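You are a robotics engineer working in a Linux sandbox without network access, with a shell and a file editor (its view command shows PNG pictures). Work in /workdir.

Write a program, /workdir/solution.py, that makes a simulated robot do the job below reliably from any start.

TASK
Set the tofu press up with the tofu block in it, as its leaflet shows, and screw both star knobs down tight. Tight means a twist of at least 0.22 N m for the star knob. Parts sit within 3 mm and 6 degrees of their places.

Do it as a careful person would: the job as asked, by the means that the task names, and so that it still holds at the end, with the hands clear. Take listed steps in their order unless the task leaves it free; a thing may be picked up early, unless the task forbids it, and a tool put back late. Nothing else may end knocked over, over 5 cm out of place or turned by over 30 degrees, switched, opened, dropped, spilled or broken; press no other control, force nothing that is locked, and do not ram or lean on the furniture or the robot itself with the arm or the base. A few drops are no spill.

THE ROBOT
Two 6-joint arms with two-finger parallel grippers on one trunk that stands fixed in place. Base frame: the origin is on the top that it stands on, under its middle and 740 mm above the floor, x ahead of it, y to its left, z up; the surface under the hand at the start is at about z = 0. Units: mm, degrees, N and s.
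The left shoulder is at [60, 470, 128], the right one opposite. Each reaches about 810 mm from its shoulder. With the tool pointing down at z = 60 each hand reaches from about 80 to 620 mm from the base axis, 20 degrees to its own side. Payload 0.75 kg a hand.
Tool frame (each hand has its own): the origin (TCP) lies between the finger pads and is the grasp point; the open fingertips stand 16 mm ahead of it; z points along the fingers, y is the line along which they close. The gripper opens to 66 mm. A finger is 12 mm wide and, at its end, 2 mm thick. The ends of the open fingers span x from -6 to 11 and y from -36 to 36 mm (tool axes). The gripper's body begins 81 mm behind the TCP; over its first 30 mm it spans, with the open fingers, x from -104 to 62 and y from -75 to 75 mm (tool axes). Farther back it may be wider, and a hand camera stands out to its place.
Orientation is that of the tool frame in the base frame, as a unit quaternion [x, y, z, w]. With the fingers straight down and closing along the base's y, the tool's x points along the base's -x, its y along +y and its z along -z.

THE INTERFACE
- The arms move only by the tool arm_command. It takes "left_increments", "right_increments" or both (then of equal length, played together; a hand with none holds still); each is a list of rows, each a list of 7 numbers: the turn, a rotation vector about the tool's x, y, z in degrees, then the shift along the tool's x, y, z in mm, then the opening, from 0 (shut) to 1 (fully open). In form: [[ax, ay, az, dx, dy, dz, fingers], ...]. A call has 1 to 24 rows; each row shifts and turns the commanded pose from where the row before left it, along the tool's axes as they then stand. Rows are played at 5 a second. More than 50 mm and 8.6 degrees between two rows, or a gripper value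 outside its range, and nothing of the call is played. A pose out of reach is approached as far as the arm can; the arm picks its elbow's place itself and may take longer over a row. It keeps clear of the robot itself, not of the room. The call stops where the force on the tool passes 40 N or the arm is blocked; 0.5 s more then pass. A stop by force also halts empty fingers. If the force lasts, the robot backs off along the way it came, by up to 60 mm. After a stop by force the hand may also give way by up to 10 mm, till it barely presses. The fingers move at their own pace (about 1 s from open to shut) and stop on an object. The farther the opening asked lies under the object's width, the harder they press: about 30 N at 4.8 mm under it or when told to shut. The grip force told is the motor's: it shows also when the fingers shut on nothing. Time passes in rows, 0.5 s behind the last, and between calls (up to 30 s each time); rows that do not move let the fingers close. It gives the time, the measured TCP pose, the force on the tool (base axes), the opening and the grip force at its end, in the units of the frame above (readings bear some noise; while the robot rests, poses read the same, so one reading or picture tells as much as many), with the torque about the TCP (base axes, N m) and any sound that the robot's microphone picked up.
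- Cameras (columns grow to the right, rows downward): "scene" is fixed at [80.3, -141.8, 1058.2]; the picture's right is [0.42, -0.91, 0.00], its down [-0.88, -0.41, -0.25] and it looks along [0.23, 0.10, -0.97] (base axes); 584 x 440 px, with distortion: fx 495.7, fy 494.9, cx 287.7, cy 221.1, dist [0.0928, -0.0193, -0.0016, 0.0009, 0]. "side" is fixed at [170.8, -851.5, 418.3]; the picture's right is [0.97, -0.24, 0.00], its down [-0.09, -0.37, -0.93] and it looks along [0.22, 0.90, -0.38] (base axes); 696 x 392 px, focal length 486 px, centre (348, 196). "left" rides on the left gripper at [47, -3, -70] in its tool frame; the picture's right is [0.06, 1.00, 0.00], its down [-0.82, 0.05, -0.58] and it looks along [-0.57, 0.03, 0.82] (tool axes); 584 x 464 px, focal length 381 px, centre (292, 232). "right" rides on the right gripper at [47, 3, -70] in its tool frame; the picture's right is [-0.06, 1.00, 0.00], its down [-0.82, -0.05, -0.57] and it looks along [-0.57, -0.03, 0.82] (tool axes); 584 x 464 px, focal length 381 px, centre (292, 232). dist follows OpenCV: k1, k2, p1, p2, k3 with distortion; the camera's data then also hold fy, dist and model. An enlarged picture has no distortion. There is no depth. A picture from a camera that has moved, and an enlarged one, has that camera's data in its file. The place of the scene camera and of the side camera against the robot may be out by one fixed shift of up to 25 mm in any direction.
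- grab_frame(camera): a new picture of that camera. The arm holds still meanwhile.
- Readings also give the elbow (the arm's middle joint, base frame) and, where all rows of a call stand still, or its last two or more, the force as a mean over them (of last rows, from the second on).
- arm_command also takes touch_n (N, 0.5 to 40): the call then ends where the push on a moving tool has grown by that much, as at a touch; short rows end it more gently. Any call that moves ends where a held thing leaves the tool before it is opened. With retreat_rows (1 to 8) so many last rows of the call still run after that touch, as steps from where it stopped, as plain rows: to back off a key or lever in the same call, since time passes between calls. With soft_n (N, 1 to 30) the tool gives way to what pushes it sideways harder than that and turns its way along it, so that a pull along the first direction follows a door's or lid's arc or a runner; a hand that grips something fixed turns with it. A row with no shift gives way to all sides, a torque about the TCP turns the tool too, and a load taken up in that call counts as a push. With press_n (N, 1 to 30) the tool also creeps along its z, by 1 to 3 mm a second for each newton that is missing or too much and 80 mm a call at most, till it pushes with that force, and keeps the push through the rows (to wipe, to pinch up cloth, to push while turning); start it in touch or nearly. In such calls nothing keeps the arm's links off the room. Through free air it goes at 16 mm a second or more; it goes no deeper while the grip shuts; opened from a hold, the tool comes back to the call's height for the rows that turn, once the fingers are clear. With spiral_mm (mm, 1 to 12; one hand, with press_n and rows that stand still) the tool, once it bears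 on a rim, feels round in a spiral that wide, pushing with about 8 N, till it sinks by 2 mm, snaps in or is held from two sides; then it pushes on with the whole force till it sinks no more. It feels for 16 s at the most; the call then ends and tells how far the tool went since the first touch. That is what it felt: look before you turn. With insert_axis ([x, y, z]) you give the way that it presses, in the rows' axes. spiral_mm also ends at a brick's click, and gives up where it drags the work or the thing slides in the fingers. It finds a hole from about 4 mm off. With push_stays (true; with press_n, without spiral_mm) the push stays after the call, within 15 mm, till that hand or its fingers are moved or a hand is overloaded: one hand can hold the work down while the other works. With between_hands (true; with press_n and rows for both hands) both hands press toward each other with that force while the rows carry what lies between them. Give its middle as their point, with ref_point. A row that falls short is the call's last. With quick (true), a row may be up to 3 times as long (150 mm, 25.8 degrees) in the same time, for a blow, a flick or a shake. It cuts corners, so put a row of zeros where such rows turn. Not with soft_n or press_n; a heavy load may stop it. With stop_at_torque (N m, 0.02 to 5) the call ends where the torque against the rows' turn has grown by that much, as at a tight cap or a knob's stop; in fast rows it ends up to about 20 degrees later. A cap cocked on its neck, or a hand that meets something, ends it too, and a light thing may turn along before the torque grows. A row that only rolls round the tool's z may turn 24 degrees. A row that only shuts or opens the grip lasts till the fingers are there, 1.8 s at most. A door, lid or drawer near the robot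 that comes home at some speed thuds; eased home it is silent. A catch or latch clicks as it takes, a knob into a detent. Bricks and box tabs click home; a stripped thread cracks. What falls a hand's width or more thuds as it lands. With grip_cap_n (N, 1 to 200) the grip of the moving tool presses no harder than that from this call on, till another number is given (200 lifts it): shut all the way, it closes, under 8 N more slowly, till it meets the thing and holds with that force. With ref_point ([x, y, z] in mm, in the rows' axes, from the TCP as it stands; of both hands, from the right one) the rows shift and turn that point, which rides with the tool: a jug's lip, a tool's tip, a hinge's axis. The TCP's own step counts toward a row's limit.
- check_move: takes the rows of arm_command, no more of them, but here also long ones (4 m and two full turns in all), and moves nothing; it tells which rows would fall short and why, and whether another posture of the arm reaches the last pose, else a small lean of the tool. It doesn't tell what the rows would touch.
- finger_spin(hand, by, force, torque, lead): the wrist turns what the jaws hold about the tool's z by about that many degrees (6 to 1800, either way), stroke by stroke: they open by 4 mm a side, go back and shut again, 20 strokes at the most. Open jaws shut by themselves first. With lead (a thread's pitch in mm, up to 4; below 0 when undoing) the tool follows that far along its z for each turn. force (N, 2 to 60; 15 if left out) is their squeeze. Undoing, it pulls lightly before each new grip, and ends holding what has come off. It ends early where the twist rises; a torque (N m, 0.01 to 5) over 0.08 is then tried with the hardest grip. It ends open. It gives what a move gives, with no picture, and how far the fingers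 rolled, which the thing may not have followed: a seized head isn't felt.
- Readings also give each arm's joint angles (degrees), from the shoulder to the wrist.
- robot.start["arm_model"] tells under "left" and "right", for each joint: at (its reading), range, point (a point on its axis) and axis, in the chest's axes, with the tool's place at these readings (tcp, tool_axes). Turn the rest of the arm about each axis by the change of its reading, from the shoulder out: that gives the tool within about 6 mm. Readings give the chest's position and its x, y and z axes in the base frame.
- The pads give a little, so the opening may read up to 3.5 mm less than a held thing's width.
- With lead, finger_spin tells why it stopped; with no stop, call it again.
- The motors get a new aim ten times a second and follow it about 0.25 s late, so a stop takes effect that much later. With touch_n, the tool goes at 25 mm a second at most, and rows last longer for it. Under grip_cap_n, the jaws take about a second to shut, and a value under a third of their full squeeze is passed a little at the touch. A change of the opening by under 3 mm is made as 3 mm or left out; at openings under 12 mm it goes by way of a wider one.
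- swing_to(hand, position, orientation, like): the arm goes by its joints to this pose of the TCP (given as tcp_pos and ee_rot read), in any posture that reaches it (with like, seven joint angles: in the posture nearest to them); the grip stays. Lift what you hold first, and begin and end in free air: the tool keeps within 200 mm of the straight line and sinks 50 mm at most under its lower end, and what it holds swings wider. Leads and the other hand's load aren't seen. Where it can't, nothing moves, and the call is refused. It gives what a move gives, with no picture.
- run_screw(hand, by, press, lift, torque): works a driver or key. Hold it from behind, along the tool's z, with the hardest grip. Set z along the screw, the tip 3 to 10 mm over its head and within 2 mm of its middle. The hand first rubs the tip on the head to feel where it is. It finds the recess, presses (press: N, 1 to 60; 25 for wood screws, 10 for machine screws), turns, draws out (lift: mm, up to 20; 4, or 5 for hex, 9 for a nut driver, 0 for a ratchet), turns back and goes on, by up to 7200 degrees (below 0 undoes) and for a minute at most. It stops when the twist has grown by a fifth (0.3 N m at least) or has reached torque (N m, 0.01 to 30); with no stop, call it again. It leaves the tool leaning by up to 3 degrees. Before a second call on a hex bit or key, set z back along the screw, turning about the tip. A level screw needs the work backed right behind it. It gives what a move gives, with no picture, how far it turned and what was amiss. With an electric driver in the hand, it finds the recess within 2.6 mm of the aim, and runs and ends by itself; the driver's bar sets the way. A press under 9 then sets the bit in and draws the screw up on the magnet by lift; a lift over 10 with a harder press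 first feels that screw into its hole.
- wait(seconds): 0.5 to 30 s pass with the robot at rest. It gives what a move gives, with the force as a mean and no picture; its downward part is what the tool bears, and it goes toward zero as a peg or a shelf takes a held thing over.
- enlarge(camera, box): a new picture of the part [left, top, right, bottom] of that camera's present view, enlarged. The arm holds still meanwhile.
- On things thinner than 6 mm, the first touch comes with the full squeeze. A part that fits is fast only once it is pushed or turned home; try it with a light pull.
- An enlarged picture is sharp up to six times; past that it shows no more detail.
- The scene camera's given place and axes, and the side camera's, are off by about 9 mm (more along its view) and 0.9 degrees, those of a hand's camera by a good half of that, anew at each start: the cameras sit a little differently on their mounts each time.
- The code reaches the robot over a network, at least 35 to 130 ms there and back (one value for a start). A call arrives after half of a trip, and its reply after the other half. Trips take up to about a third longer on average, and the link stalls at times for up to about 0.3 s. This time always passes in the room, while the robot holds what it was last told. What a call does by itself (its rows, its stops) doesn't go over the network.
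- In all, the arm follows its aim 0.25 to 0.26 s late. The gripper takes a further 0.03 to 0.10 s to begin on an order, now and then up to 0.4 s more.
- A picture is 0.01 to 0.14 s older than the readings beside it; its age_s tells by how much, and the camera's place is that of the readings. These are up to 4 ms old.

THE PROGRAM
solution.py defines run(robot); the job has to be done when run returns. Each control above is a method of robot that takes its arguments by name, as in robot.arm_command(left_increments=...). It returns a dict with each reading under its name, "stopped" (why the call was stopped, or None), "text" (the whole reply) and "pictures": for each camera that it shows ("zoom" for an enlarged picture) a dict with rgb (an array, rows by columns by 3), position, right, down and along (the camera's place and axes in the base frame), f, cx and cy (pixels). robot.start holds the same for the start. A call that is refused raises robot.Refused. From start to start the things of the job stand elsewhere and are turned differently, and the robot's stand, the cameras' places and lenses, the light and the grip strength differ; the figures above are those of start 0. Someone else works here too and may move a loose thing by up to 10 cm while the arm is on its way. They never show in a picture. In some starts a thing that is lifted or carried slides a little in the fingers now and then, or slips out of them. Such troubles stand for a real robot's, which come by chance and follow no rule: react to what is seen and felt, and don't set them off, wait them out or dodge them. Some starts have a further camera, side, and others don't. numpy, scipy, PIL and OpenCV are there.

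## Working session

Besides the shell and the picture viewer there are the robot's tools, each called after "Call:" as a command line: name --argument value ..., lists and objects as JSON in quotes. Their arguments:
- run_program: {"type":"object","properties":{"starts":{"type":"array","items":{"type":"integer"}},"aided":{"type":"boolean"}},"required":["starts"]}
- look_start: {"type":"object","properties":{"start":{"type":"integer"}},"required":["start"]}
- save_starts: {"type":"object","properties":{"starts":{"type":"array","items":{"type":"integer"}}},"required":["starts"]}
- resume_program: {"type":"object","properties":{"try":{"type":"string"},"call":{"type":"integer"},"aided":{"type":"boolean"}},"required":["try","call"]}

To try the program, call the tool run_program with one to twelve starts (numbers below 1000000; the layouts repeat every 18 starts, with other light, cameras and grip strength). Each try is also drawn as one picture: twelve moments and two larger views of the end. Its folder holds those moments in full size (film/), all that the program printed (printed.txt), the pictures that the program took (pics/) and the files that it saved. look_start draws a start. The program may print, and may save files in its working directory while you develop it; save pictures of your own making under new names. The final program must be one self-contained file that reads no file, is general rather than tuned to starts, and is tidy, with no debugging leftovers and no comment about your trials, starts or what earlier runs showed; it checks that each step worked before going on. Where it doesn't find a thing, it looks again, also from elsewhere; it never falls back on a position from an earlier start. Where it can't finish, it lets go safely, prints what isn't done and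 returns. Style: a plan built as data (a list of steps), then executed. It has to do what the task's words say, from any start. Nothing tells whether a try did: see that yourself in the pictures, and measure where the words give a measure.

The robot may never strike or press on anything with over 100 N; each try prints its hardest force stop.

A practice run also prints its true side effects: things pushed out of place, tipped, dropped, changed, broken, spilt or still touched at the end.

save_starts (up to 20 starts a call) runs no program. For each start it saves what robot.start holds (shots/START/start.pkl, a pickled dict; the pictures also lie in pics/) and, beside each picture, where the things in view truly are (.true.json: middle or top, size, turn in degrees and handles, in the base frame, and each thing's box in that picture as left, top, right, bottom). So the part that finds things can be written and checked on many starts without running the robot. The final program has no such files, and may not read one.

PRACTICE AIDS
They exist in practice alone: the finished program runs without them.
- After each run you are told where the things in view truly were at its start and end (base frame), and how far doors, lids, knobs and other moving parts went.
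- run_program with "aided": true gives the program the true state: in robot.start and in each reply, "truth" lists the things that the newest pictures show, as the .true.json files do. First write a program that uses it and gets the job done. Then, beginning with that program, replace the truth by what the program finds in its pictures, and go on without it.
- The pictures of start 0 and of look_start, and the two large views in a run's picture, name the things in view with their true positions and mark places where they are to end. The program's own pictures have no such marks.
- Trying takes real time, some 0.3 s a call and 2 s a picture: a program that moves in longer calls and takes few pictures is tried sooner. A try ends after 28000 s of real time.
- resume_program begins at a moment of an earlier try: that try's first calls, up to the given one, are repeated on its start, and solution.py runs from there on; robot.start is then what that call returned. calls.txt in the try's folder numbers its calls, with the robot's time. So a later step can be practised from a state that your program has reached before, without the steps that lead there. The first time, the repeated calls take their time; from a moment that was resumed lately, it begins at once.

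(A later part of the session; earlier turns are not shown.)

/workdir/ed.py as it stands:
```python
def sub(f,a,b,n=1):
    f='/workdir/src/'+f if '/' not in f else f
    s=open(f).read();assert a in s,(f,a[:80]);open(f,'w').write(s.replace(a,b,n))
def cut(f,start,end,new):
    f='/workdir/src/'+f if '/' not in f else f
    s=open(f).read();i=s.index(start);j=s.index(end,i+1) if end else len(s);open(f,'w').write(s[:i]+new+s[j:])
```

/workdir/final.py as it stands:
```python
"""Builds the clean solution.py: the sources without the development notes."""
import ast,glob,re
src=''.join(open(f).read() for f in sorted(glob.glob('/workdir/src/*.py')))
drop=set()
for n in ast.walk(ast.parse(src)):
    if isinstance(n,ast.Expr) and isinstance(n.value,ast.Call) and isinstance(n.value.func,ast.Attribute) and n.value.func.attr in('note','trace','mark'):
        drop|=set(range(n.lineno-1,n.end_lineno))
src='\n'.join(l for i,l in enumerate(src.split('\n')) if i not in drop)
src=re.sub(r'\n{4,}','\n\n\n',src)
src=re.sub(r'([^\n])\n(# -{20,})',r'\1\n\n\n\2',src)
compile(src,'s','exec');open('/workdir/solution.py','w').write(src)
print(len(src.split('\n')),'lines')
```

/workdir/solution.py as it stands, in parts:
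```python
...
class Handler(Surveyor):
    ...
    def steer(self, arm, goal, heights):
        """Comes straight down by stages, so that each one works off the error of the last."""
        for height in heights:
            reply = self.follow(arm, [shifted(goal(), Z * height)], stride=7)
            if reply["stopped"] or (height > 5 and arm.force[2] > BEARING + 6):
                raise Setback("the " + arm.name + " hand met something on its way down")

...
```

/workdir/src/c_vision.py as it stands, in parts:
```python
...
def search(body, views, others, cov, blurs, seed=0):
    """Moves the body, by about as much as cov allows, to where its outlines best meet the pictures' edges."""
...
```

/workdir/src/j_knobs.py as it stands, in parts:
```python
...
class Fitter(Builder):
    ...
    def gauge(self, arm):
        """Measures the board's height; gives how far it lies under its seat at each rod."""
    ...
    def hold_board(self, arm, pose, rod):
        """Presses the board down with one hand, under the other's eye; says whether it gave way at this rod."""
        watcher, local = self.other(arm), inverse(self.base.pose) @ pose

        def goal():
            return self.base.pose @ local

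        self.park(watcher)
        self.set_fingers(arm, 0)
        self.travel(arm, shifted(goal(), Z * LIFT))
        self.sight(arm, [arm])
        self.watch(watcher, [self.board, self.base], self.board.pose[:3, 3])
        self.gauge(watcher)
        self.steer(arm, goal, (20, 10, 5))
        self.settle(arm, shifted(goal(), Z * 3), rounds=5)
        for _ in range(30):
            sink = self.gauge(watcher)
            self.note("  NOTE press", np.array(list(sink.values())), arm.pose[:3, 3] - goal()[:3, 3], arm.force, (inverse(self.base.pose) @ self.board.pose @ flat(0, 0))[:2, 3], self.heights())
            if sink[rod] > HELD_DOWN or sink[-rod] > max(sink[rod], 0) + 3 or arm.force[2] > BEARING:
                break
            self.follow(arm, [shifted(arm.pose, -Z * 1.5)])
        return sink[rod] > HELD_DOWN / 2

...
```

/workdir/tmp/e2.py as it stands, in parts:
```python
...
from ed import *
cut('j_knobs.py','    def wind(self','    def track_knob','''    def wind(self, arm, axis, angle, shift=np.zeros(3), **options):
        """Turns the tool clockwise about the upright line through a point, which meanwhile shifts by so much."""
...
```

```bash
cd /workdir && ls -lt exp | head -40 | awk '{print $8,$9}' | tr '\n' ';'; echo; for f in exp/t_knob.py exp/t_band.py exp/t_rigid.py exp/t_side.py; do echo "## $f"; cut -c1-200 $f | head -32; done; grep -l "t_band\|band" runs/*/solution.py 2>/dev/null | head
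```

```text
 ;04:08 back.py;03:58 p4.py;03:58 run.py;03:00 p3.py;01:46 t13b.py;01:36 t13.py;00:52 probe52.py;00:46 once.py;23:16 only.py;23:11 t_band.py;22:04 t_settle.py;22:00 t_reach.py;21:22 p.py;21:22 t_rigid.py;20:59 t_knob.py;20:50 t_flip.py;19:21 dev.py;19:12 t_side.py;18:50 t_fric.py;18:38 t_tofu3.py;18:35 t_tofu2.py;18:21 t_tofu.py;17:54 e9.py;17:50 e8.py;17:46 e7.py;17:43 e6.py;17:39 e5.py;17:32 e4.py;17:32 common.py;17:21 e3.py;17:00 e2.py;16:53 e1.py;16:53 base0.py;
## exp/t_knob.py
def truths(self):
    t=self.robot.last['truth'];t=t['things'] if isinstance(t,dict) else t
    return ' | '.join(f"{x['name'].split()[-1]} {x['foot_top_z']} t{x.get('tilt')}"+(f" {x['size']} {x['centre']}" if 'tofu b' in x['name'] else '') for x in t if x['name'].split()[-1] in('block','boa
def side(self,arm):
    target=apply(self.base.pose,(0,0,80))
    for f in sorted((90,-90),key=lambda f:abs(wrap(yaw_of(self.base.pose)+f*DEG-bearing(arm.shoulder,target)))):
        for pose in itertools.islice(self.viewpoints(arm,target,yaw_of(self.base.pose)+f*DEG,(0,15,-15,30,-30,45,-45,60,-60),(12,18,25,32),(300,260,340,220),15),1):
            self.travel(arm,pose,within=12);return
def t_look(self,step):
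    for arm in self.arms: self.park(arm)
    arm=self.arms[1]
    side(self,arm);w=self.view(arm);self.close_up(arm,w,apply(self.base.pose,[(x,0,z) for x in(-110,110) for z in(20,150)]));self.note('TRUTH',truths(self))
    self.park(arm)
L=PLAN[0]._replace(action=t_look,words='look')
def one(self,step):
    self.screw(step._replace(height=self.seated[KNOB.name,step.rod].local[2,3]-0.4))
A=PLAN[12]._replace(action=one);B=PLAN[13]._replace(action=one)
def back(self,step):
    knob=self.seated[KNOB.name,step.rod];hold,angle=self.best_stroke(knob)
    arm,facing=hold.arm,yaw_of(knob.local)-angle
    def goal():
        spin=facing+wrap(yaw_of(knob.local)-facing,NOTCH)
        return frame(self.base.pose[:3,:3]@turn(Z*spin),knob.pose[:3,3])@hold.local
    self.park(self.other(arm));self.travel(arm,shifted(goal(),Z*35));self.track_knob(arm,knob)
    self.set_fingers(arm,KNOB_GAP);self.steer(arm,goal,(20,10,3))
    for _ in range(step.height):
        self.track_knob(arm,knob);self.settle(arm,goal(),within=1.0,rounds=5);self.set_fingers(arm,0)
        log=[]
        for k in range(5): self.wind(arm,knob.pose[:3,3],-2*DEG);log.append(round(arm.twist,2))
        self.wind(arm,knob.pose[:3,3],-angle+10*DEG,THREAD_PITCH);self.note('NOTE back',log,round(arm.twist,2),self.heights())
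        self.set_fingers(arm,KNOB_GAP)
        knob.put(self.base.pose@flat(step.rod*ROD_AT,0,yaw_of(knob.local)+angle,knob.local[2,3]+THREAD_PITCH*angle/(2*np.pi)),spread(0.7,5,0.3,0.7),self.base)
## exp/t_band.py
def run(robot):
    g=Job(Counted(robot));out=[]
    for arm in g.arms:
        g.follow(arm,[g.within_reach(arm,shifted(arm.pose,Z*max(5.0,270-arm.pose[2,3])))])
    for arm in g.arms: g.park(arm)
    for r,z,b in ((520,150,10),(380,100,0),(280,200,20)):
        for arm in g.arms:
            g.follow(arm,g.sweep(arm,arm.pose,frame(pointing_down(-arm.side*b*DEG),arm.shoulder+r*heading(-arm.side*b*DEG)+Z*(z+40-128)),False))
        C={a:a.read for a in g.arms};q=np.zeros(6)
        seq=[.25]*10+[-.25]*20+[.25]*14+[-.1]*12+[1.0,-1.0,-1.0,2.0,-2.0,0.5,0.5,-3,3,0,0]
        for d in seq:
            rows={}
            for a in g.arms:
                N=Posture(a.shoulder,C[a]).bent(d*DEG*np.array([.6,1,-1.5,1.5,1.5,1.5]));rows[a.name+'_increments']=[g.row(a,C[a],N)];C[a]=N
            rep=g.call('arm_command',**rows)
            for a in g.arms:
                out.append((r,a.name,d,C[a],a.read,rep[a.name+'_joint angles'],rep[a.name+'_contact_force'],rep[a.name+'_ft_torque'],a.shoulder))
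    pickle.dump(out,open('band.pkl','wb'));print(robot.start['arm_model']['left']['at'],rep['left_joint angles'],rep['left_tcp_pos'],rep['left_ee_rot'])
## exp/t_rigid.py
def quick_push(self,step):
    board=self.seated[BOARD.name,0]
    arm=self.arms[0]
    self.park(self.arms[1])
    poses=[frame(pointing_down(yaw_of(self.base.pose)+f*DEG,l*DEG),apply(board.pose,(0,0,34+16))) for l in(0,10,20) for f in range(0,360,30)]
    goal=cheapest([(self.effort(arm,[p])-0.05*self.room(arm,p,0,[board]),p) for p in poses])[1]
    self.set_fingers(arm,0);self.travel(arm,shifted(goal,Z*45));board.loosen(spread(0.5,0.5,1,1));self.observe(self.base,self.view(arm),least=0.4);self.look(arm,board);self.steer(arm,lambda:goal,(20,1
    out=[]
    for n in step.height:
        self.play(arm,[self.row(arm)]*12,press_n=n,push_stays=True);self.view(arm);out.append((n,round(float(arm.force[2]),1),truths(self)[:95].replace('[98.0, 56.0, 42.0]','')))
    self.rise(arm,60);self.view(arm);self.note('NOTE push',out[-1][:2],out[-1][2].split('|')[1],'after',self.heights()[:6],(inverse(self.base.pose)@board.pose)[:3,3])
    self.set_fingers(arm,FULL_GAP)
def QP(*ns): return PLAN[0]._replace(action=quick_push,height=ns,words='push')
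def relift(self,step):
    height,drop,name=step.height
    board=self.seated[BOARD.name,0];arm=self.arms[name=='right'];self.park(self.other(arm))
    seat=self.seat_of(PLAN[3]);hold=self.best_hold(board,seat,20,arms=[arm])
    goal=lambda: board.pose@hold.local
    self.travel(arm,shifted(goal(),Z*45));self.look(arm,board);self.set_fingers(arm,40);self.steer(arm,goal,(22,14,8,4,1));self.settle(arm,goal(),rounds=6)
    self.set_fingers(arm,0);g=arm.pose.copy()
    if height:
        for h in np.arange(4,height+1,4): self.follow(arm,[shifted(g,Z*h)],stride=3)
        self.settle(arm,shifted(g,Z*height));self.view(arm);up=self.heights()
        for h in np.arange(height,drop+2,-5): self.follow(arm,[shifted(g,Z*h)],stride=3)
        self.settle(arm,shifted(g,Z*max(drop,3)));log=[]
        for k in range(-drop):
            self.follow(arm,[shifted(arm.pose,-Z*2)],stride=2);self.view(arm);log.append((self.heights()[3:5],round(float(arm.pose[2,3]-g[2,3]),1),round(float(arm.force[2]))))
        self.view(arm);self.note('NOTE lifted',up[:6],'released at',self.heights()[:6],arm.force,log)
    self.leave(arm,40)
def RL(h,d,name='left'): return PLAN[3]._replace(action=relift,height=(h,d,name),words='relift %s %s %s'%(h,d,name))
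## exp/t_side.py
def truths(self):
    t=self.robot.last['truth'];t=t['things'] if isinstance(t,dict) else t
    return [(x['name'].split()[-1],x['centre'][2],x.get('tilt'),x['size'][2]) for x in t if x['name'].split()[-1] in('block','board','collar','sleeve','knob') ]
def side(self,arm):
    target=apply(self.base.pose,(0,0,90))
    for f in (90,-90):
        for pose in itertools.islice(self.viewpoints(arm,target,yaw_of(self.base.pose)+f*DEG,(0,15,-15,30,-30,45,-45,60,-60),(12,18,25,32),(260,220,300),15),1):
            self.travel(arm,pose,within=12);return
def t_side(self,step):
    arm=self.arms[0];other=self.arms[1]
    self.park(other)
    for pose in itertools.islice(self.viewpoints(arm,apply(self.leaflet.pose,(67,0,133)),yaw_of(self.leaflet.pose),(0,-15,-30),(25,32,40),(420,380,340),15),1):
        self.travel(arm,pose,within=12);w=self.view(arm);self.close_up(arm,w,self.leaflet.outline_points())
        self.view(arm,[100,60,300,220]);self.view(arm,[280,60,480,220]);self.view(arm,[100,200,300,360]);self.view(arm,[280,200,480,360])
    self.park(arm)
    side(self,other);w=self.view(other);self.close_up(other,w,self.base.outline_points());self.note(truths(self))
    t=self.robot.last['truth'];self.note(t if len(str(t))<300 else str(t)[:1500])
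    raise Exception('end')
PLAN=PLAN[:11]+[PLAN[11]._replace(action=t_side)]
runs/052_start40/solution.py
runs/052_start45/solution.py
runs/052_start48/solution.py
```

```bash
cd /workdir && tail -n +33 exp/t_knob.py | cut -c1-220; for d in $(grep -l "def t_look\|def t_side\|def quick_push" runs/*/solution.py | xargs -n1 dirname); do echo "## $d"; grep -h "NOTE back\|NOTE push\|NOTE lifted\|turned\|Setback\|== " $d/fits.txt 2>/dev/null | sed 's/  */ /g; s/np.float64//g; s/other [^z]*z/z/; s/base \[[^]]*\] [-0-9.]*//' | cut -c1-120 | head -16; done | head -120
```

```text
        self.wind(arm,knob.pose[:3,3],angle)
    self.leave(arm,KNOB_GAP)
def BACK(i,n): return PLAN[i]._replace(action=back,height=n,words='back')
def t_push(self,step):
    board=self.seated[BOARD.name,0]
    for arm in self.arms: self.park(arm)
    eye,arm=self.arms[1],self.arms[0]
    side(self,eye)
    def gauge(tag):
        w=self.view(eye);self.observe(self.base,w,least=0.4);board.loosen(spread(0.3,0.2,0.3,2));self.observe(board,w,least=0.4)
        self.note('NOTE',tag,'board',round(board.local[2,3],2),'tool',round(arm.pose[2,3],1),'F',round(arm.force[2],1),truths(self)[:70])
    gauge('free')
    poses=[frame(pointing_down(yaw_of(self.base.pose)+f*DEG,l*DEG),apply(board.pose,(0,0,34+16))) for l in(0,10,20) for f in range(0,360,30)]
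    goal=cheapest([(self.effort(arm,[p])-0.05*self.room(arm,p,0,[board]),p) for p in poses])[1]
    self.set_fingers(arm,0);self.travel(arm,shifted(goal,Z*45));self.steer(arm,lambda:goal,(20,10,4));self.settle(arm,shifted(goal,Z*3));gauge('over')
    for n in step.height:
        self.play(arm,[self.row(arm)]*12,press_n=n,push_stays=True);gauge(n)
    self.rise(arm,40);gauge('off');self.call('wait',seconds=10);gauge('later')
    self.set_fingers(arm,FULL_GAP);self.park(arm);self.park(eye)
def PUSH(*ns): return PLAN[0]._replace(action=t_push,height=ns,words='push')
def t_poke(self,step):
    part=self.seated.get((BOARD.name,0)) or self.seated.get((TOFU.name,0)) or self.loose(TOFU)[0]
    for arm in self.arms: self.park(arm)
    arm=self.arms[0]
    poses=[frame(pointing_down(yaw_of(self.base.pose)+f*DEG,l*DEG),apply(part.pose,(0,0,part.kind.height+16))) for l in(0,10,20) for f in range(0,360,30)]
    goal=cheapest([(self.effort(arm,[p])-0.05*self.room(arm,p,0,[part]),p) for p in poses])[1]
    self.set_fingers(arm,0);self.travel(arm,shifted(goal,Z*45));self.steer(arm,lambda:goal,(20,10,4));self.settle(arm,shifted(goal,Z*3))
    log=[]
    for n in step.height:
        self.play(arm,[self.row(arm)]*12,press_n=n,push_stays=True);log.append((n,round(float(arm.pose[2,3]-goal[2,3]),1),round(float(arm.force[2]),1)))
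    self.note('NOTE poke',part.name,log)
    self.rise(arm,60);self.set_fingers(arm,FULL_GAP);self.park(arm)
def POKE(*ns): return PLAN[0]._replace(action=t_poke,height=ns,words='poke')
def t_spin(self,step):
    knob=self.seated[KNOB.name,step.rod];hold,angle=self.best_stroke(knob)
    arm,facing=hold.arm,yaw_of(knob.local)-angle/2
    def goal():
        spin=facing+wrap(yaw_of(knob.local)-facing,NOTCH)
        return frame(self.base.pose[:3,:3]@turn(Z*spin),knob.pose[:3,3])@hold.local
    self.park(self.other(arm));self.travel(arm,shifted(goal(),Z*35));self.track_knob(arm,knob)
    self.set_fingers(arm,KNOB_GAP);self.steer(arm,goal,(20,10,3));self.settle(arm,goal(),within=1.0,rounds=5)
    for k in range(step.height):
        r=self.call('finger_spin',hand=arm.name,by=720,force=20,torque=0.3,lead=1.25);self.view(arm)
        self.note('NOTE spin',r['text'].split('\n')[-1][:260],'|',r['stopped'],self.heights())
    self.leave(arm,KNOB_GAP)
def SPIN(i,n): return PLAN[i]._replace(action=t_spin,height=n,words='spin')
def t_again(self,step):
    del self.seated[BOARD.name,0];self.recover();self.thread(step)
AGAIN=PLAN[3]._replace(action=t_again,words='again')
## runs/028_start11
# == 11 screw the second knob down call 963 cpu 1
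## runs/030_start35
# == 12 look call 902 cpu 1
# == 13 screw the first knob tight call 917 cpu 1
# turned 215 [-0.07] F [ 4.3 -5. 5.9] z 120.6  boa74 sle96 sle96 kno120 kno121
# turned 216 [-0.04] F [-0.8 -0.2 -0.4] z 119.9  boa73 sle95 sle95 kno119 kno121
# turned 215 [-0.07] F [ 0.7 -3.4 4.4] z 119.3  boa72 sle94 sle94 kno118 kno121
# turned 216 [-0.04] F [-0.8 -0.1 -7. ] z 118.6  boa72 sle94 sle94 kno118 kno121
# == 14 look call 973 cpu 3
# == 15 screw the first knob tight call 987 cpu 3
# turned 215 [-0.04] F [-2.5 1.7 8.9] z 118.0  boa71 sle93 sle93 kno117 kno121
# turned 183 [0.01, (179.5, -0.06, ''), (181.2, -0.05, ''), (182.6, -0.22, ''), (182.6, -0.46, '')] F [-2. 0.6 1.1] z 11
# == 16 look call 1023 cpu 4
## runs/031_start35
# == 12 screw the second knob tight call 902 cpu 0
# turned 216 [-0.04] F [-0.7 -0.3 4. ] z 120.8  boa74 sle96 sle96 kno121 kno120
# turned 216 [-0.05] F [1.3 0.7 3.2] z 120.1  boa73 sle95 sle95 kno121 kno119
# turned 215 [-0.0] F [ 0. -0.6 1.5] z 119.4  boa72 sle94 sle94 kno121 kno118
# turned 216 [-0.08] F [-0.8 -2.4 -5.1] z 118.9  boa72 sle94 sle94 kno121 kno118
# turned 216 [-0.04] F [0.9 2.7 1.1] z 118.1  boa71 sle93 sle93 kno121 kno117
# turned 183 [0.04, (179.9, -0.04, ''), (182.2, -0.03, ''), (182.8, -0.3, ''), (182.8, -0.58, '')] F [-0.7 -2.1 0.8] z 1
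# == 13 look call 981 cpu 2
# == 14 screw the first knob tight call 995 cpu 3
# turned 218 [0.28, (210.1, 0.05, ''), (210.2, -0.29, ''), (211.6, -0.31, ''), (213.7, -0.33, ''), (215.8, -0.32, ''), (
# == 15 look call 1021 cpu 3
## runs/032_start35
# == 12 screw the first knob tight call 902 cpu 0
# turned 215 [-0.08] F [-1.6 3.8 5.8] z 120.6  boa74 sle96 sle96 kno120 kno121
# == 13 screw the second knob tight call 930 cpu 1
# turned 215 [-0.06] F [2.9 6.9 2.9] z 120.8  boa74 sle96 sle96 kno120 kno120
# == 14 screw the first knob tight call 953 cpu 2
# turned 216 [-0.05] F [-1.1 1.5 8.1] z 119.8  boa73 sle95 sle95 kno119 kno120
# == 15 screw the second knob tight call 980 cpu 3
# turned 215 [-0.03] F [0.1 1.7 0.8] z 120.2  boa73 sle95 sle95 kno119 kno119
# == 16 screw the first knob tight call 1002 cpu 4
# turned 216 [-0.05] F [-2.9 4.5 2.5] z 119.2  boa72 sle94 sle94 kno118 kno119
# == 17 screw the second knob tight call 1029 cpu 4
# turned 216 [-0.06] F [ 2.3 6. -0.3] z 119.5  boa72 sle94 sle94 kno118 kno118
# == 18 screw the first knob tight call 1053 cpu 5
# turned 216 [-0.05] F [0.3 0.9 5.5] z 118.4  boa72 sle94 sle94 kno118 kno118
# == 19 screw the second knob tight call 1079 cpu 6
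# turned 216 [-0.06] F [ 1.5 3.8 -0.4] z 118.7  boa72 sle94 sle94 kno118 kno118
## runs/033_start36
# == 12 look call 998 cpu 1
# == 13 screw the first knob tight call 1003 cpu 1
# turned 216 [-0.07] F [-0.1 0.8 1.6] z 121.3  boa74 sle96 sle96 kno121 kno121
# turned 106 [0.19, (93.7, -0.04, ''), (94.6, -0.21, ''), (96.6, -0.23, ''), (98.5, -0.3, ''), (100.1, -0.26, ''), (102.
# == 14 look call 1038 cpu 2
# == 15 screw the second knob tight call 1043 cpu 2
# turned 215 [-0.02] F [-4. 2.8 -5.7] z 120.8  boa74 sle97 sle96 kno120 kno121
# turned 87 [0.15, (73.1, -0.04, ''), (74.3, -0.23, ''), (76.6, -0.28, ''), (78.0, -0.29, ''), (79.7, -0.31, ''), (81.6,
# == 16 look call 1084 cpu 3
## runs/034_start36
# == 12 push call 998 cpu 0
# == 13 screw the first knob tight call 1028 cpu 3
# turned 216 [-0.04] F [-4.6 -4.8 -5.1] z 121.0  boa74 sle96 sle97 kno121 kno121
# turned 107 [0.2, (92.0, -0.07, ''), (93.1, -0.18, ''), (95.2, -0.25, ''), (96.7, -0.28, ''), (98.6, -0.33, ''), (100.9
# == 14 look call 1071 cpu 4
## runs/035_start35
# == 12 screw the first knob tight call 902 cpu 0
# turned 216 [-0.08] F [0.1 0.4 3.9] z 120.5  boa74 sle96 sle96 kno120 kno121
# turned 216 [-0.04] F [-1.6 2.2 -1.4] z 119.9  boa73 sle95 sle95 kno119 kno121
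# turned 215 [-0.05] F [ 1.2 -0.8 -0.6] z 119.3  boa72 sle94 sle94 kno118 kno121
# turned 216 [-0.02] F [ 2.3 -5.1 -2.3] z 118.5  boa72 sle94 sle94 kno118 kno121
# turned 215 [-0.03] F [-3.6 4.8 0.1] z 117.8  boa71 sle93 sle93 kno117 kno121
# turned 176 [-0.03, (175.5, -0.3, ''), (175.7, -0.57, '')] F [ 0. -0.9 0.6] z 117.3  boa70 sle92 sle92 kno116 kno121
# == 13 screw the second knob tight call 981 cpu 2
# turned 220 [0.29, (211.5, 0.01, ''), (211.6, -0.25, ''), (213.3, -0.32, ''), (215.4, -0.32, ''), (217.1, -0.32, ''), (
# == 14 back call 1009 cpu 3
# NOTE back [0.04, 0.01, 0.06, 0.04, 0.04] 0.02 boa71 sle93 sle93 kno117 kno120
# NOTE back [0.05, 0.07, 0.07, 0.07, 0.03] 0.04 boa72 sle94 sle94 kno118 kno120
# NOTE back [0.04, 0.05, 0.04, 0.04, 0.05] 0.08 boa72 sle94 sle94 kno118 kno120
# NOTE back [0.05, 0.03, 0.07, 0.03, 0.05] -0.01 boa73 sle95 sle95 kno119 kno120
# NOTE back [0.04, 0.03, 0.09, 0.06, 0.05] 0.07 boa74 sle96 sle96 kno120 kno120
# NOTE back [0.04, 0.0, 0.05, 0.06, 0.06] 0.05 boa74 sle96 sle96 kno121 kno120
## runs/036_start35
# == 12 push call 902 cpu 0
# == 13 screw the first knob tight call 943 cpu 2
# turned 215 [-0.07] F [-0.2 3. 4.5] z 120.5  boa71 sle93 sle93 kno120 kno121
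# turned 215 [-0.05] F [-1.9 3.2 -0.3] z 119.9  boa71 sle93 sle93 kno119 kno121
# turned 216 [-0.07] F [-0.1 -1.5 -5. ] z 119.1  boa71 sle93 sle93 kno118 kno121
# turned 215 [-0.04] F [ 2. -3.5 -0.4] z 118.4  boa71 sle93 sle93 kno118 kno121
# turned 215 [-0.05] F [ 2.1 -4.2 -2.4] z 117.6  boa71 sle93 sle93 kno117 kno121
# turned 176 [-0.02, (175.4, -0.27, ''), (175.8, -0.55, '')] F [-0.6 -1.5 0.7] z 116.8  boa70 sle92 sle92 kno116 kno121
# == 14 look call 1013 cpu 3
## runs/037_start36
# == 3 poke call 196 cpu 0
# == 4 put the pressing board on the rods call 214 cpu 1
# == 5 poke call 287 cpu 3
## runs/038_start36
# == 3 learn call 196 cpu 0
# == 4 put the pressing board on the rods call 198 cpu 0
# == 5 poke call 266 cpu 3
# == 6 learn call 279 cpu 3
## runs/039_start36
# == 3 learn call 196 cpu 0
# == 4 put the pressing board on the rods call 198 cpu 0
# == 5 push call 265 cpu 3
# == 6 learn call 289 cpu 4
## runs/040_start36
# == 3 learn call 196 cpu 0
# == 4 put the pressing board on the rods call 198 cpu 0
# == 5 push call 260 cpu 3
# == 6 learn call 284 cpu 4
## runs/041_start35
# == 12 spin call 902 cpu 0
# == 13 look call 926 cpu 1
# == 14 screw the second knob tight call 940 cpu 1
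# turned 220 [0.27, (212.5, 0.13, ''), (212.6, -0.19, ''), (213.9, -0.28, ''), (216.1, -0.33, ''), (218.1, -0.32, ''), (
# == 15 back call 968 cpu 2
# Setback: the star knob is not where it was
# Setback: the star knob is not where it was
# Setback: the star knob is not where it was
# Setback: the star knob is not where it was
# Setback: the star knob is not where it was
## runs/042_start36
# == 3 put the pressing board on the rods call 196 cpu 0
# Setback: the pressing board does not sit right
# == 4 again call 351 cpu 6
```

```bash
cd /workdir && ./kt 077_start142 260 | awk '/== 13/{p=1} /== 14/{p=0} p' | grep "^press\|stroke" | cut -c1-120 | head -22; for d in runs/069_* runs/073_* runs/075_* runs/077_*; do ./kt $(basename $d) 2000 | awk '/== 13/{p=1} p' | python3 -c "
import sys,re
out=[];last=None
for l in sys.stdin:
    if l.startswith('press'): last=l
    elif l.startswith('# stroke') and last:
        m=re.match(r'press \[(\S+) (\S+)\].*boa(\d+)',last);out.append('| %.1f,%.1f b%s:'%(float(m[1]),float(m[2]),m[3]) if m else '| ?');last=None
    elif l.startswith('after') and out: out.append((re.findall(r'boa(\d+)',l) or ['?'])[0])
    elif 'Setback' in l: out.append('X')
print('$(basename $d)'[9:],*out)"; done | cut -c1-150
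```

```text
press [2.77 2.48] [0.12 0.02 1.84] [0. -0.4 1.8] [-0.26 -0.29] boa74 kno121 kno121
press [3.03 2.53] [0.32 0.18 0.97] [-0.7 -0.4 1.8] [-0.45 -0.1] boa74 kno121 kno121
# stroke left 144.0 lean -0.0
# stroke left -216.0 lean -0.0
press [1.92 2.23] [-1.06 0.23 3.57] [0. -0.5 1.] [-0.2 -0.57] boa74 kno121 kno121
press [2.06 2.11] [-0.96 1.2 3.48] [0.4 0.9 1.4] [-0.55 -0.38] boa74 kno121 kno121
press [1.79 1.89] [-0.83 1.61 1.93] [-1.3 0.2 0.1] [-0.88 -0.26] boa74 kno121 kno121
press [1.9 1.74] [-0.91 2.19 0.1] [0.8 0.1 3.] [-1.1 -0.14] boa74 kno121 kno121
press [1.97 1.69] [-1.03 2.59 -0.04] [0.5 0.6 1.8] [-1.23 -0.07] boa74 kno121 kno121
press [2.36 2.12] [-1.17 2.98 -0.69] [0.3 0.2 1.6] [-1.34 0.03] boa73 kno121 kno121
press [3.51 3.1] [-1.44 2.57 -1.66] [-0.3 1.4 2.3] [-1.47 0.1] boa72 kno121 kno121
# stroke left 144.0 lean -0.0
83 | 3.2,2.7 b69: 67 68 | 2.2,2.9 b71: 67 69
84 | 3.5,3.7 b70: 68 68 68 67 67 69 | 3.0,2.9 b71: 69 68 69
85 | 3.5,4.0 b70: 69 | 2.7,3.0 b71: 68 69
86 | 3.4,3.1 b70: 68 69 | 2.4,3.1 b71: 70
87 | 3.4,3.0 b71: 67 69 | 2.5,3.1 b70: 67 68
88 | 3.5,3.5 b70: 68 70 | 3.5,3.7 b70: 67 67 69
89 X | 3.0,2.4 b71: 69 68 69 | 3.7,3.9 b70: 68 69
90 | 3.5,3.2 b70: 68 69 | 2.6,3.3 b70: 67 69
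91 | 3.1,3.3 b71: 70 | 3.4,3.8 b70: 67 69
92 | 3.3,2.9 b70: 68 67 68 | 3.1,3.8 b71: 67 67 67 69
93 | 3.1,2.0 b71: 71 | 2.5,3.2 b70: 67 67 68
94 | 2.9,2.2 b71: 69 69 | 2.8,2.9 b71: 68 67 70
100 | 3.2,2.9 b71: 69 68 | 2.8,2.8 b71: 69 70
101 | 2.9,2.2 b70: 68 67 68 | 3.1,3.4 b70: 67 67 69
102 | 3.4,3.6 b71: 68 67 67 67 70 X | 3.7,4.1 b70: 68 67 67 67 70 | 4.0,3.9 b70: 68 67 67 69
103 | 2.9,2.9 b71: 69 70 | 2.6,2.8 b71: 69 69 70
104 | 3.6,-0.9 b69: 65 68 X | 2.4,2.9 b71: 69 68 69
105
106 | 3.0,3.8 b70: X | 3.2,3.9 b70: X | 3.2,3.8 b70: X | 2.9,3.4 b71: X | 3.4,4.0 b70: 67 69 | 2.6,2.9 b71: 68 67 67
95 | 3.4,3.3 b70: 68 69 | 2.7,2.9 b71: 68 69
96 X | 3.2,3.0 b70: 68 68 69 | 3.8,3.3 b69: 67 68
97 | 2.9,2.6 b71: 69 | 3.4,3.5 b70: 68 69
98 | 3.6,3.6 b70: 68 69 | 2.9,3.4 b71: 67 68
99 | 3.0,2.8 b70: 68 68 67 67 68 | 2.4,2.9 b71: 69 69
107 | 3.3,2.8 b71: 69 69 | 3.8,3.8 b70: 68 69
108 | 2.9,2.7 b71: 69 68 69 | 2.9,3.3 b71: 68 68 68 68
109 | 3.7,3.5 b70: 68 67 69 | 2.5,3.0 b71: 69 69 69 70
110 | 3.2,2.7 b71: 68 69 | 2.5,3.2 b71: 69 70
111 | 3.1,2.4 b71: 68 68 69 | 2.5,3.1 b71: 69
112 | 2.8,2.3 b71: 68 70 | 3.5,3.5 b70: 68 67 70 X | 2.7,3.2 b71: 68 69
113 | 3.2,3.0 b71: 68 69 | 1.8,2.9 b71: 68 68 69
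114 | 3.7,4.2 b70: 68 67 67 69 | 2.5,3.0 b71: 68 69
115 | 3.3,3.2 b70: 67 69 | 3.1,3.7 b70: 68 68
116 | 2.9,2.6 b71: 69 69 | 3.5,3.2 b71: 68 69
117 | 3.1,2.5 b70: 68 68 67 67 67 68 | 2.5,3.3 b71: 67 69
120 | 2.9,2.6 b70: 68 68 68 67 68 67 68 67 67 67 69 | 3.6,3.6 b70: 67 67 66
131 | 3.0,2.5 b71: 68 69 | 3.6,3.8 b70: 67 69
132 | 3.9,3.9 b70: 68 67 67 69 | 2.7,3.6 b70: 68 69
133 | 2.9,2.2 b71: 68 69 | 2.6,3.0 b71: 69 68 69
134 | 3.5,3.5 b70: 69 68 69 | 2.1,3.1 b71: 69 70
135 | 3.0,3.2 b71: 68 68 68 68 | 2.3,2.8 b71: 67 70
136 | 3.4,3.5 b70: 69 69 | 3.3,3.8 b70: 68 69
137 | 2.9,2.5 b70: 68 68 | 3.0,3.4 b70: 69
138 | 3.8,4.1 b70: 68 67 67 67 67 69 | 3.4,3.3 b70: 68 67 67 69
139 | 3.1,2.9 b71: 70 | 2.9,3.4 b71: 68 69
140 | 3.1,2.7 b70: 69 | 2.4,2.9 b71: 69 70
141 | 3.5,3.5 b71: 68 68 68 | 2.8,3.4 b70: 68 68
142 | 3.0,2.5 b74: 72 72 72 72 72 72 X | 3.5,3.1 b72: 69 69 70 | 4.0,3.1 b71: 68 67 69
```

```bash
cd /workdir && python3 - <<'E'
import glob,re,numpy as np
rows=[]
for d in sorted(glob.glob('runs/069_*')+glob.glob('runs/07[357]_*')):
    cur=[];step=None
    for l in open(d+'/fits.txt'):
        if l.startswith('# =='): step=l.split()[2]
        if 'NOTE press' in l:
            m=re.search(r'press \[\s*(\S+)\s+(\S+?)\s*\].*boa(\d+)',l)
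            if m: cur.append((float(m[1 if step=='13' else 2]),int(m[3])))
        elif cur and l.startswith('#'):
            free=[s for s,b in cur if b>=74]
            if free: rows.append((d[5:],step,free[0],np.median(free),free[-1],cur[-1][0],73.6-cur[-1][1]))
            cur=[]
a=np.array([r[2:] for r in rows]);print(len(a))
print('first',np.percentile(a[:,0],[0,2,10,50,90,98,100]).round(1))
print('median-first',np.percentile(a[:,1]-a[:,0],[0,2,10,50,90,98,100]).round(1))
ok=a[:,4]>0.5
print('err abs',np.percentile((a[:,3]-a[:,4])[ok],[0,2,10,50,90,98,100]).round(1))
print('err rel',np.percentile((a[:,3]-a[:,0]-a[:,4])[ok],[0,2,10,50,90,98,100]).round(1))
for r in rows:
    if abs(r[2])>0.9: print(r[0],r[1],np.round(r[2:],1))
E
```

```text
104
first [-1.5 -1.  -0.8 -0.3  0.1  0.4  2.8]
median-first [-0.2 -0.1 -0.   0.1  0.3  0.4  0.4]
err abs [-3.8 -1.4 -0.5  0.2  0.6  0.9  1.9]
err rel [-3.5 -0.7 -0.   0.5  1.   1.2  1.5]
069_start83 13 [-0.9 -1.  -1.   3.2  4.6]
073_start104 14 [-1.  -0.6 -0.4 -0.2  3.6]
073_start96 13 [-1.5 -1.1 -1.1 -1.1 -0.4]
073_start96 13 [-1.  -0.9 -0.8  3.2  3.6]
073_start99 13 [-1.2 -1.1 -1.   3.   3.6]
077_start137 13 [-0.9 -0.9 -1.   2.9  3.6]
077_start142 13 [ 2.8  2.9  3.   3.  -0.4]
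077_start142 13 [1.9 1.9 2.  3.5 1.6]
077_start142 14 [-1.  -0.6 -0.4  3.1  2.6]
```

```bash
cd /workdir && python3 - <<'E'
from ed import *
sub('j_knobs.py','''        self.gauge(watcher)
        self.steer(arm, goal, (20, 10, 5))''','''        untouched = self.gauge(watcher)
        self.steer(arm, goal, (20, 10, 5))''')
sub('j_knobs.py','''            sink = self.gauge(watcher)
''','''            sink = {end: depth - max(untouched[end], 0.0) for end, depth in self.gauge(watcher).items()}
''')
E
python3 final.py; awk 'length>120{print FILENAME":"FNR": "length": "$0}' solution.py | sed 's/solution.py://' | cut -c1-175
```

```text
2165 lines
372: 121:         share = (rows[:, 14] * np.linalg.norm(across, axis=1) * view.f / distance / pitch).clip(0, 1) * (border | crease)
392: 123:                 self.looks[alike[hidden(apply(back, beyond), apply(back, view.eye.pose[:3, 3]), other.shape.solids)]] = ANY
436: 121:             material = cv2.remap(self.view.mask(look), spots[0], None, cv2.INTER_LINEAR, borderMode=cv2.BORDER_REPLICATE)
533: 127:         scopes = [None] * int(min(doubt(cov), doubt(near)) < 12) + [cov] * int(doubt(cov) < 0.8 * doubt(near)) + [near] * tries
685: 125:         shape.line((0, side * 210, 0), (134, side * 210, 265), unit(front + side * Y * 0.1), unit(side * Y * 0.1 - front), 0,
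737: 121: SLEEVE = Kind("spacer sleeve", ring_shape(20, 24), 24, True, HOLE._replace(level=24), grips([(0, 0, 7)], AROUND, 20), 18)
911: 122:                    abs(self.twist) / (80 * DEG), abs(self.pitch - 69 * DEG) / (52 * DEG), abs(self.bearing) / (135 * DEG))
916: 128:         return np.vstack([self.shoulder + along * (self.elbow - self.shoulder), self.elbow + along * (self.wrist - self.elbow)])
936: 131:         self.optics = (float(picture["f"]), np.array([picture["cx"], picture["cy"]]), 2 * np.array([picture["cx"], picture["cy"]]))
999: 126:         self.fixtures += [Body(column_shape((216, 14), (166, 115), (140, 140)), flat(*arm.shoulder[:2])) for arm in self.arms]
1019: 122:             if arm.held and (arm.gap < max(0.8, arm.held_gap - 4) or arm.name + " hand): the held thing left" in stopped):
1140: 124:             least = min(least, WALL_BEHIND_LEAFLET - apply(inverse(self.leaflet.pose) @ pose, hand.shape.cloud)[:, 0].max())
1146: 122:         own, others = Posture(arm.shoulder, hand.pose).links(), Posture(self.other(arm).shoulder, other_hand.pose).links()
1173: 129:             pose = self.within_reach(arm, frame(np.column_stack([np.cross(across, along), across, along]), arm.shoulder + point))
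1186: 131:             corners = [start, *(self.within_reach(arm, shifted(p, Z * (height - p[2, 3]))) for p in (start, goal) if height), goal]
1234: 132:         for pose in self.viewpoints(arm, target, bearing(arm.shoulder, target), range(-100, 101, 25), (22, 36, 50), (270, 340), 26):
1237: 131:             blur = sum(Outline(lens, part, hands + [p for p in self.parts if p is not part], 12).blur(90, known) for part in parts)
1270: 125:         for swing, elevation in ((0, 60), (75, 68), (-75, 68), (0, 38), (0, 80), (40, 50), (-40, 50), (120, 75), (-120, 75)):
1271: 122:             poses = self.viewpoints(arm, target, bearing(arm.shoulder, target), [swing], [elevation], (350, 310, 400), 28)
1286: 129:         for (x, y), arm in itertools.product(((300, 250), (130, 140), (380, 40), (480, 300), (110, 290), (300, 460)), self.arms):
1290: 128:             poses = self.viewpoints(arm, target, bearing(arm.shoulder, target), (0, 40, -40, 80, -80), (70, 82, 58), (400, 350))
1324: 121:                     if not self.taken(pose[:3, 3], whole.eye, rivals) and all(norm(pose[:3, 3] - p) > 12 for p in tried):
1428: 136:             cost += sum(max(0.0, 3 - norm(step_between(tool, poses[0])[:3]) / (10 * DEG)) for miss, tool in self.misses if miss is part)
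1444: 121:         """Poses on the table at which the part would stand well clear of all else, the handiest for these arms first."""
1500: 128:             if not soft or np.mean([self.play(arm, [self.row(arm)] * rows)[arm.name + "_grip_force"] for rows in (3, 1)]) > 5.1:
1561: 130:             if enough([self.observe(part, view, least, self.play_in_grip(arm, slide + 4)) for view, least in zip(views, shares)]):
1568: 126:             _, hold, part = cheapest((hold.cost, hold, part) for part in parts for hold in [self.best_hold(part, seat, rise)])
1622: 121:         """Centres the held part just over its goal; where it touches down off centre, it is lifted so as not to drag."""
1693: 121:         return itertools.chain([self.base.pose @ flat(0, 0, np.pi / 2, BOARD_SEAT)] * on_tofu, super().relay_spots(part))
1768: 128:             poses = self.viewpoints(arm, target, bearing(arm.shoulder, target), swings, (62, 48, 75), (distance, distance + 60))
1873: 129:             free = [posture.strain() < 0.97 and self.room(arm, posture.tool, 54, [knob], alone=True) > 8 for posture in postures]
1977: 126:         """Where the shut fingers can bear on the board's handle, well away from this rod, as (cost, pose), the best first."""
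1979: 126:         spot, axis = apply(self.base.pose, (-rod * 28, 0, BOARD_SEAT + BOARD.height)), apply(self.base.pose, X * rod * ROD_AT)
1985: 122:             options.append((self.effort(arm, [pose, shifted(pose, Z * LIFT)]) + max(0, 115 - near) / 6 + lean / 30, pose))
2048: 122:         """Nudges the board's handle from all sides, so that the board drops off the shoulders under the rods' threads."""
```

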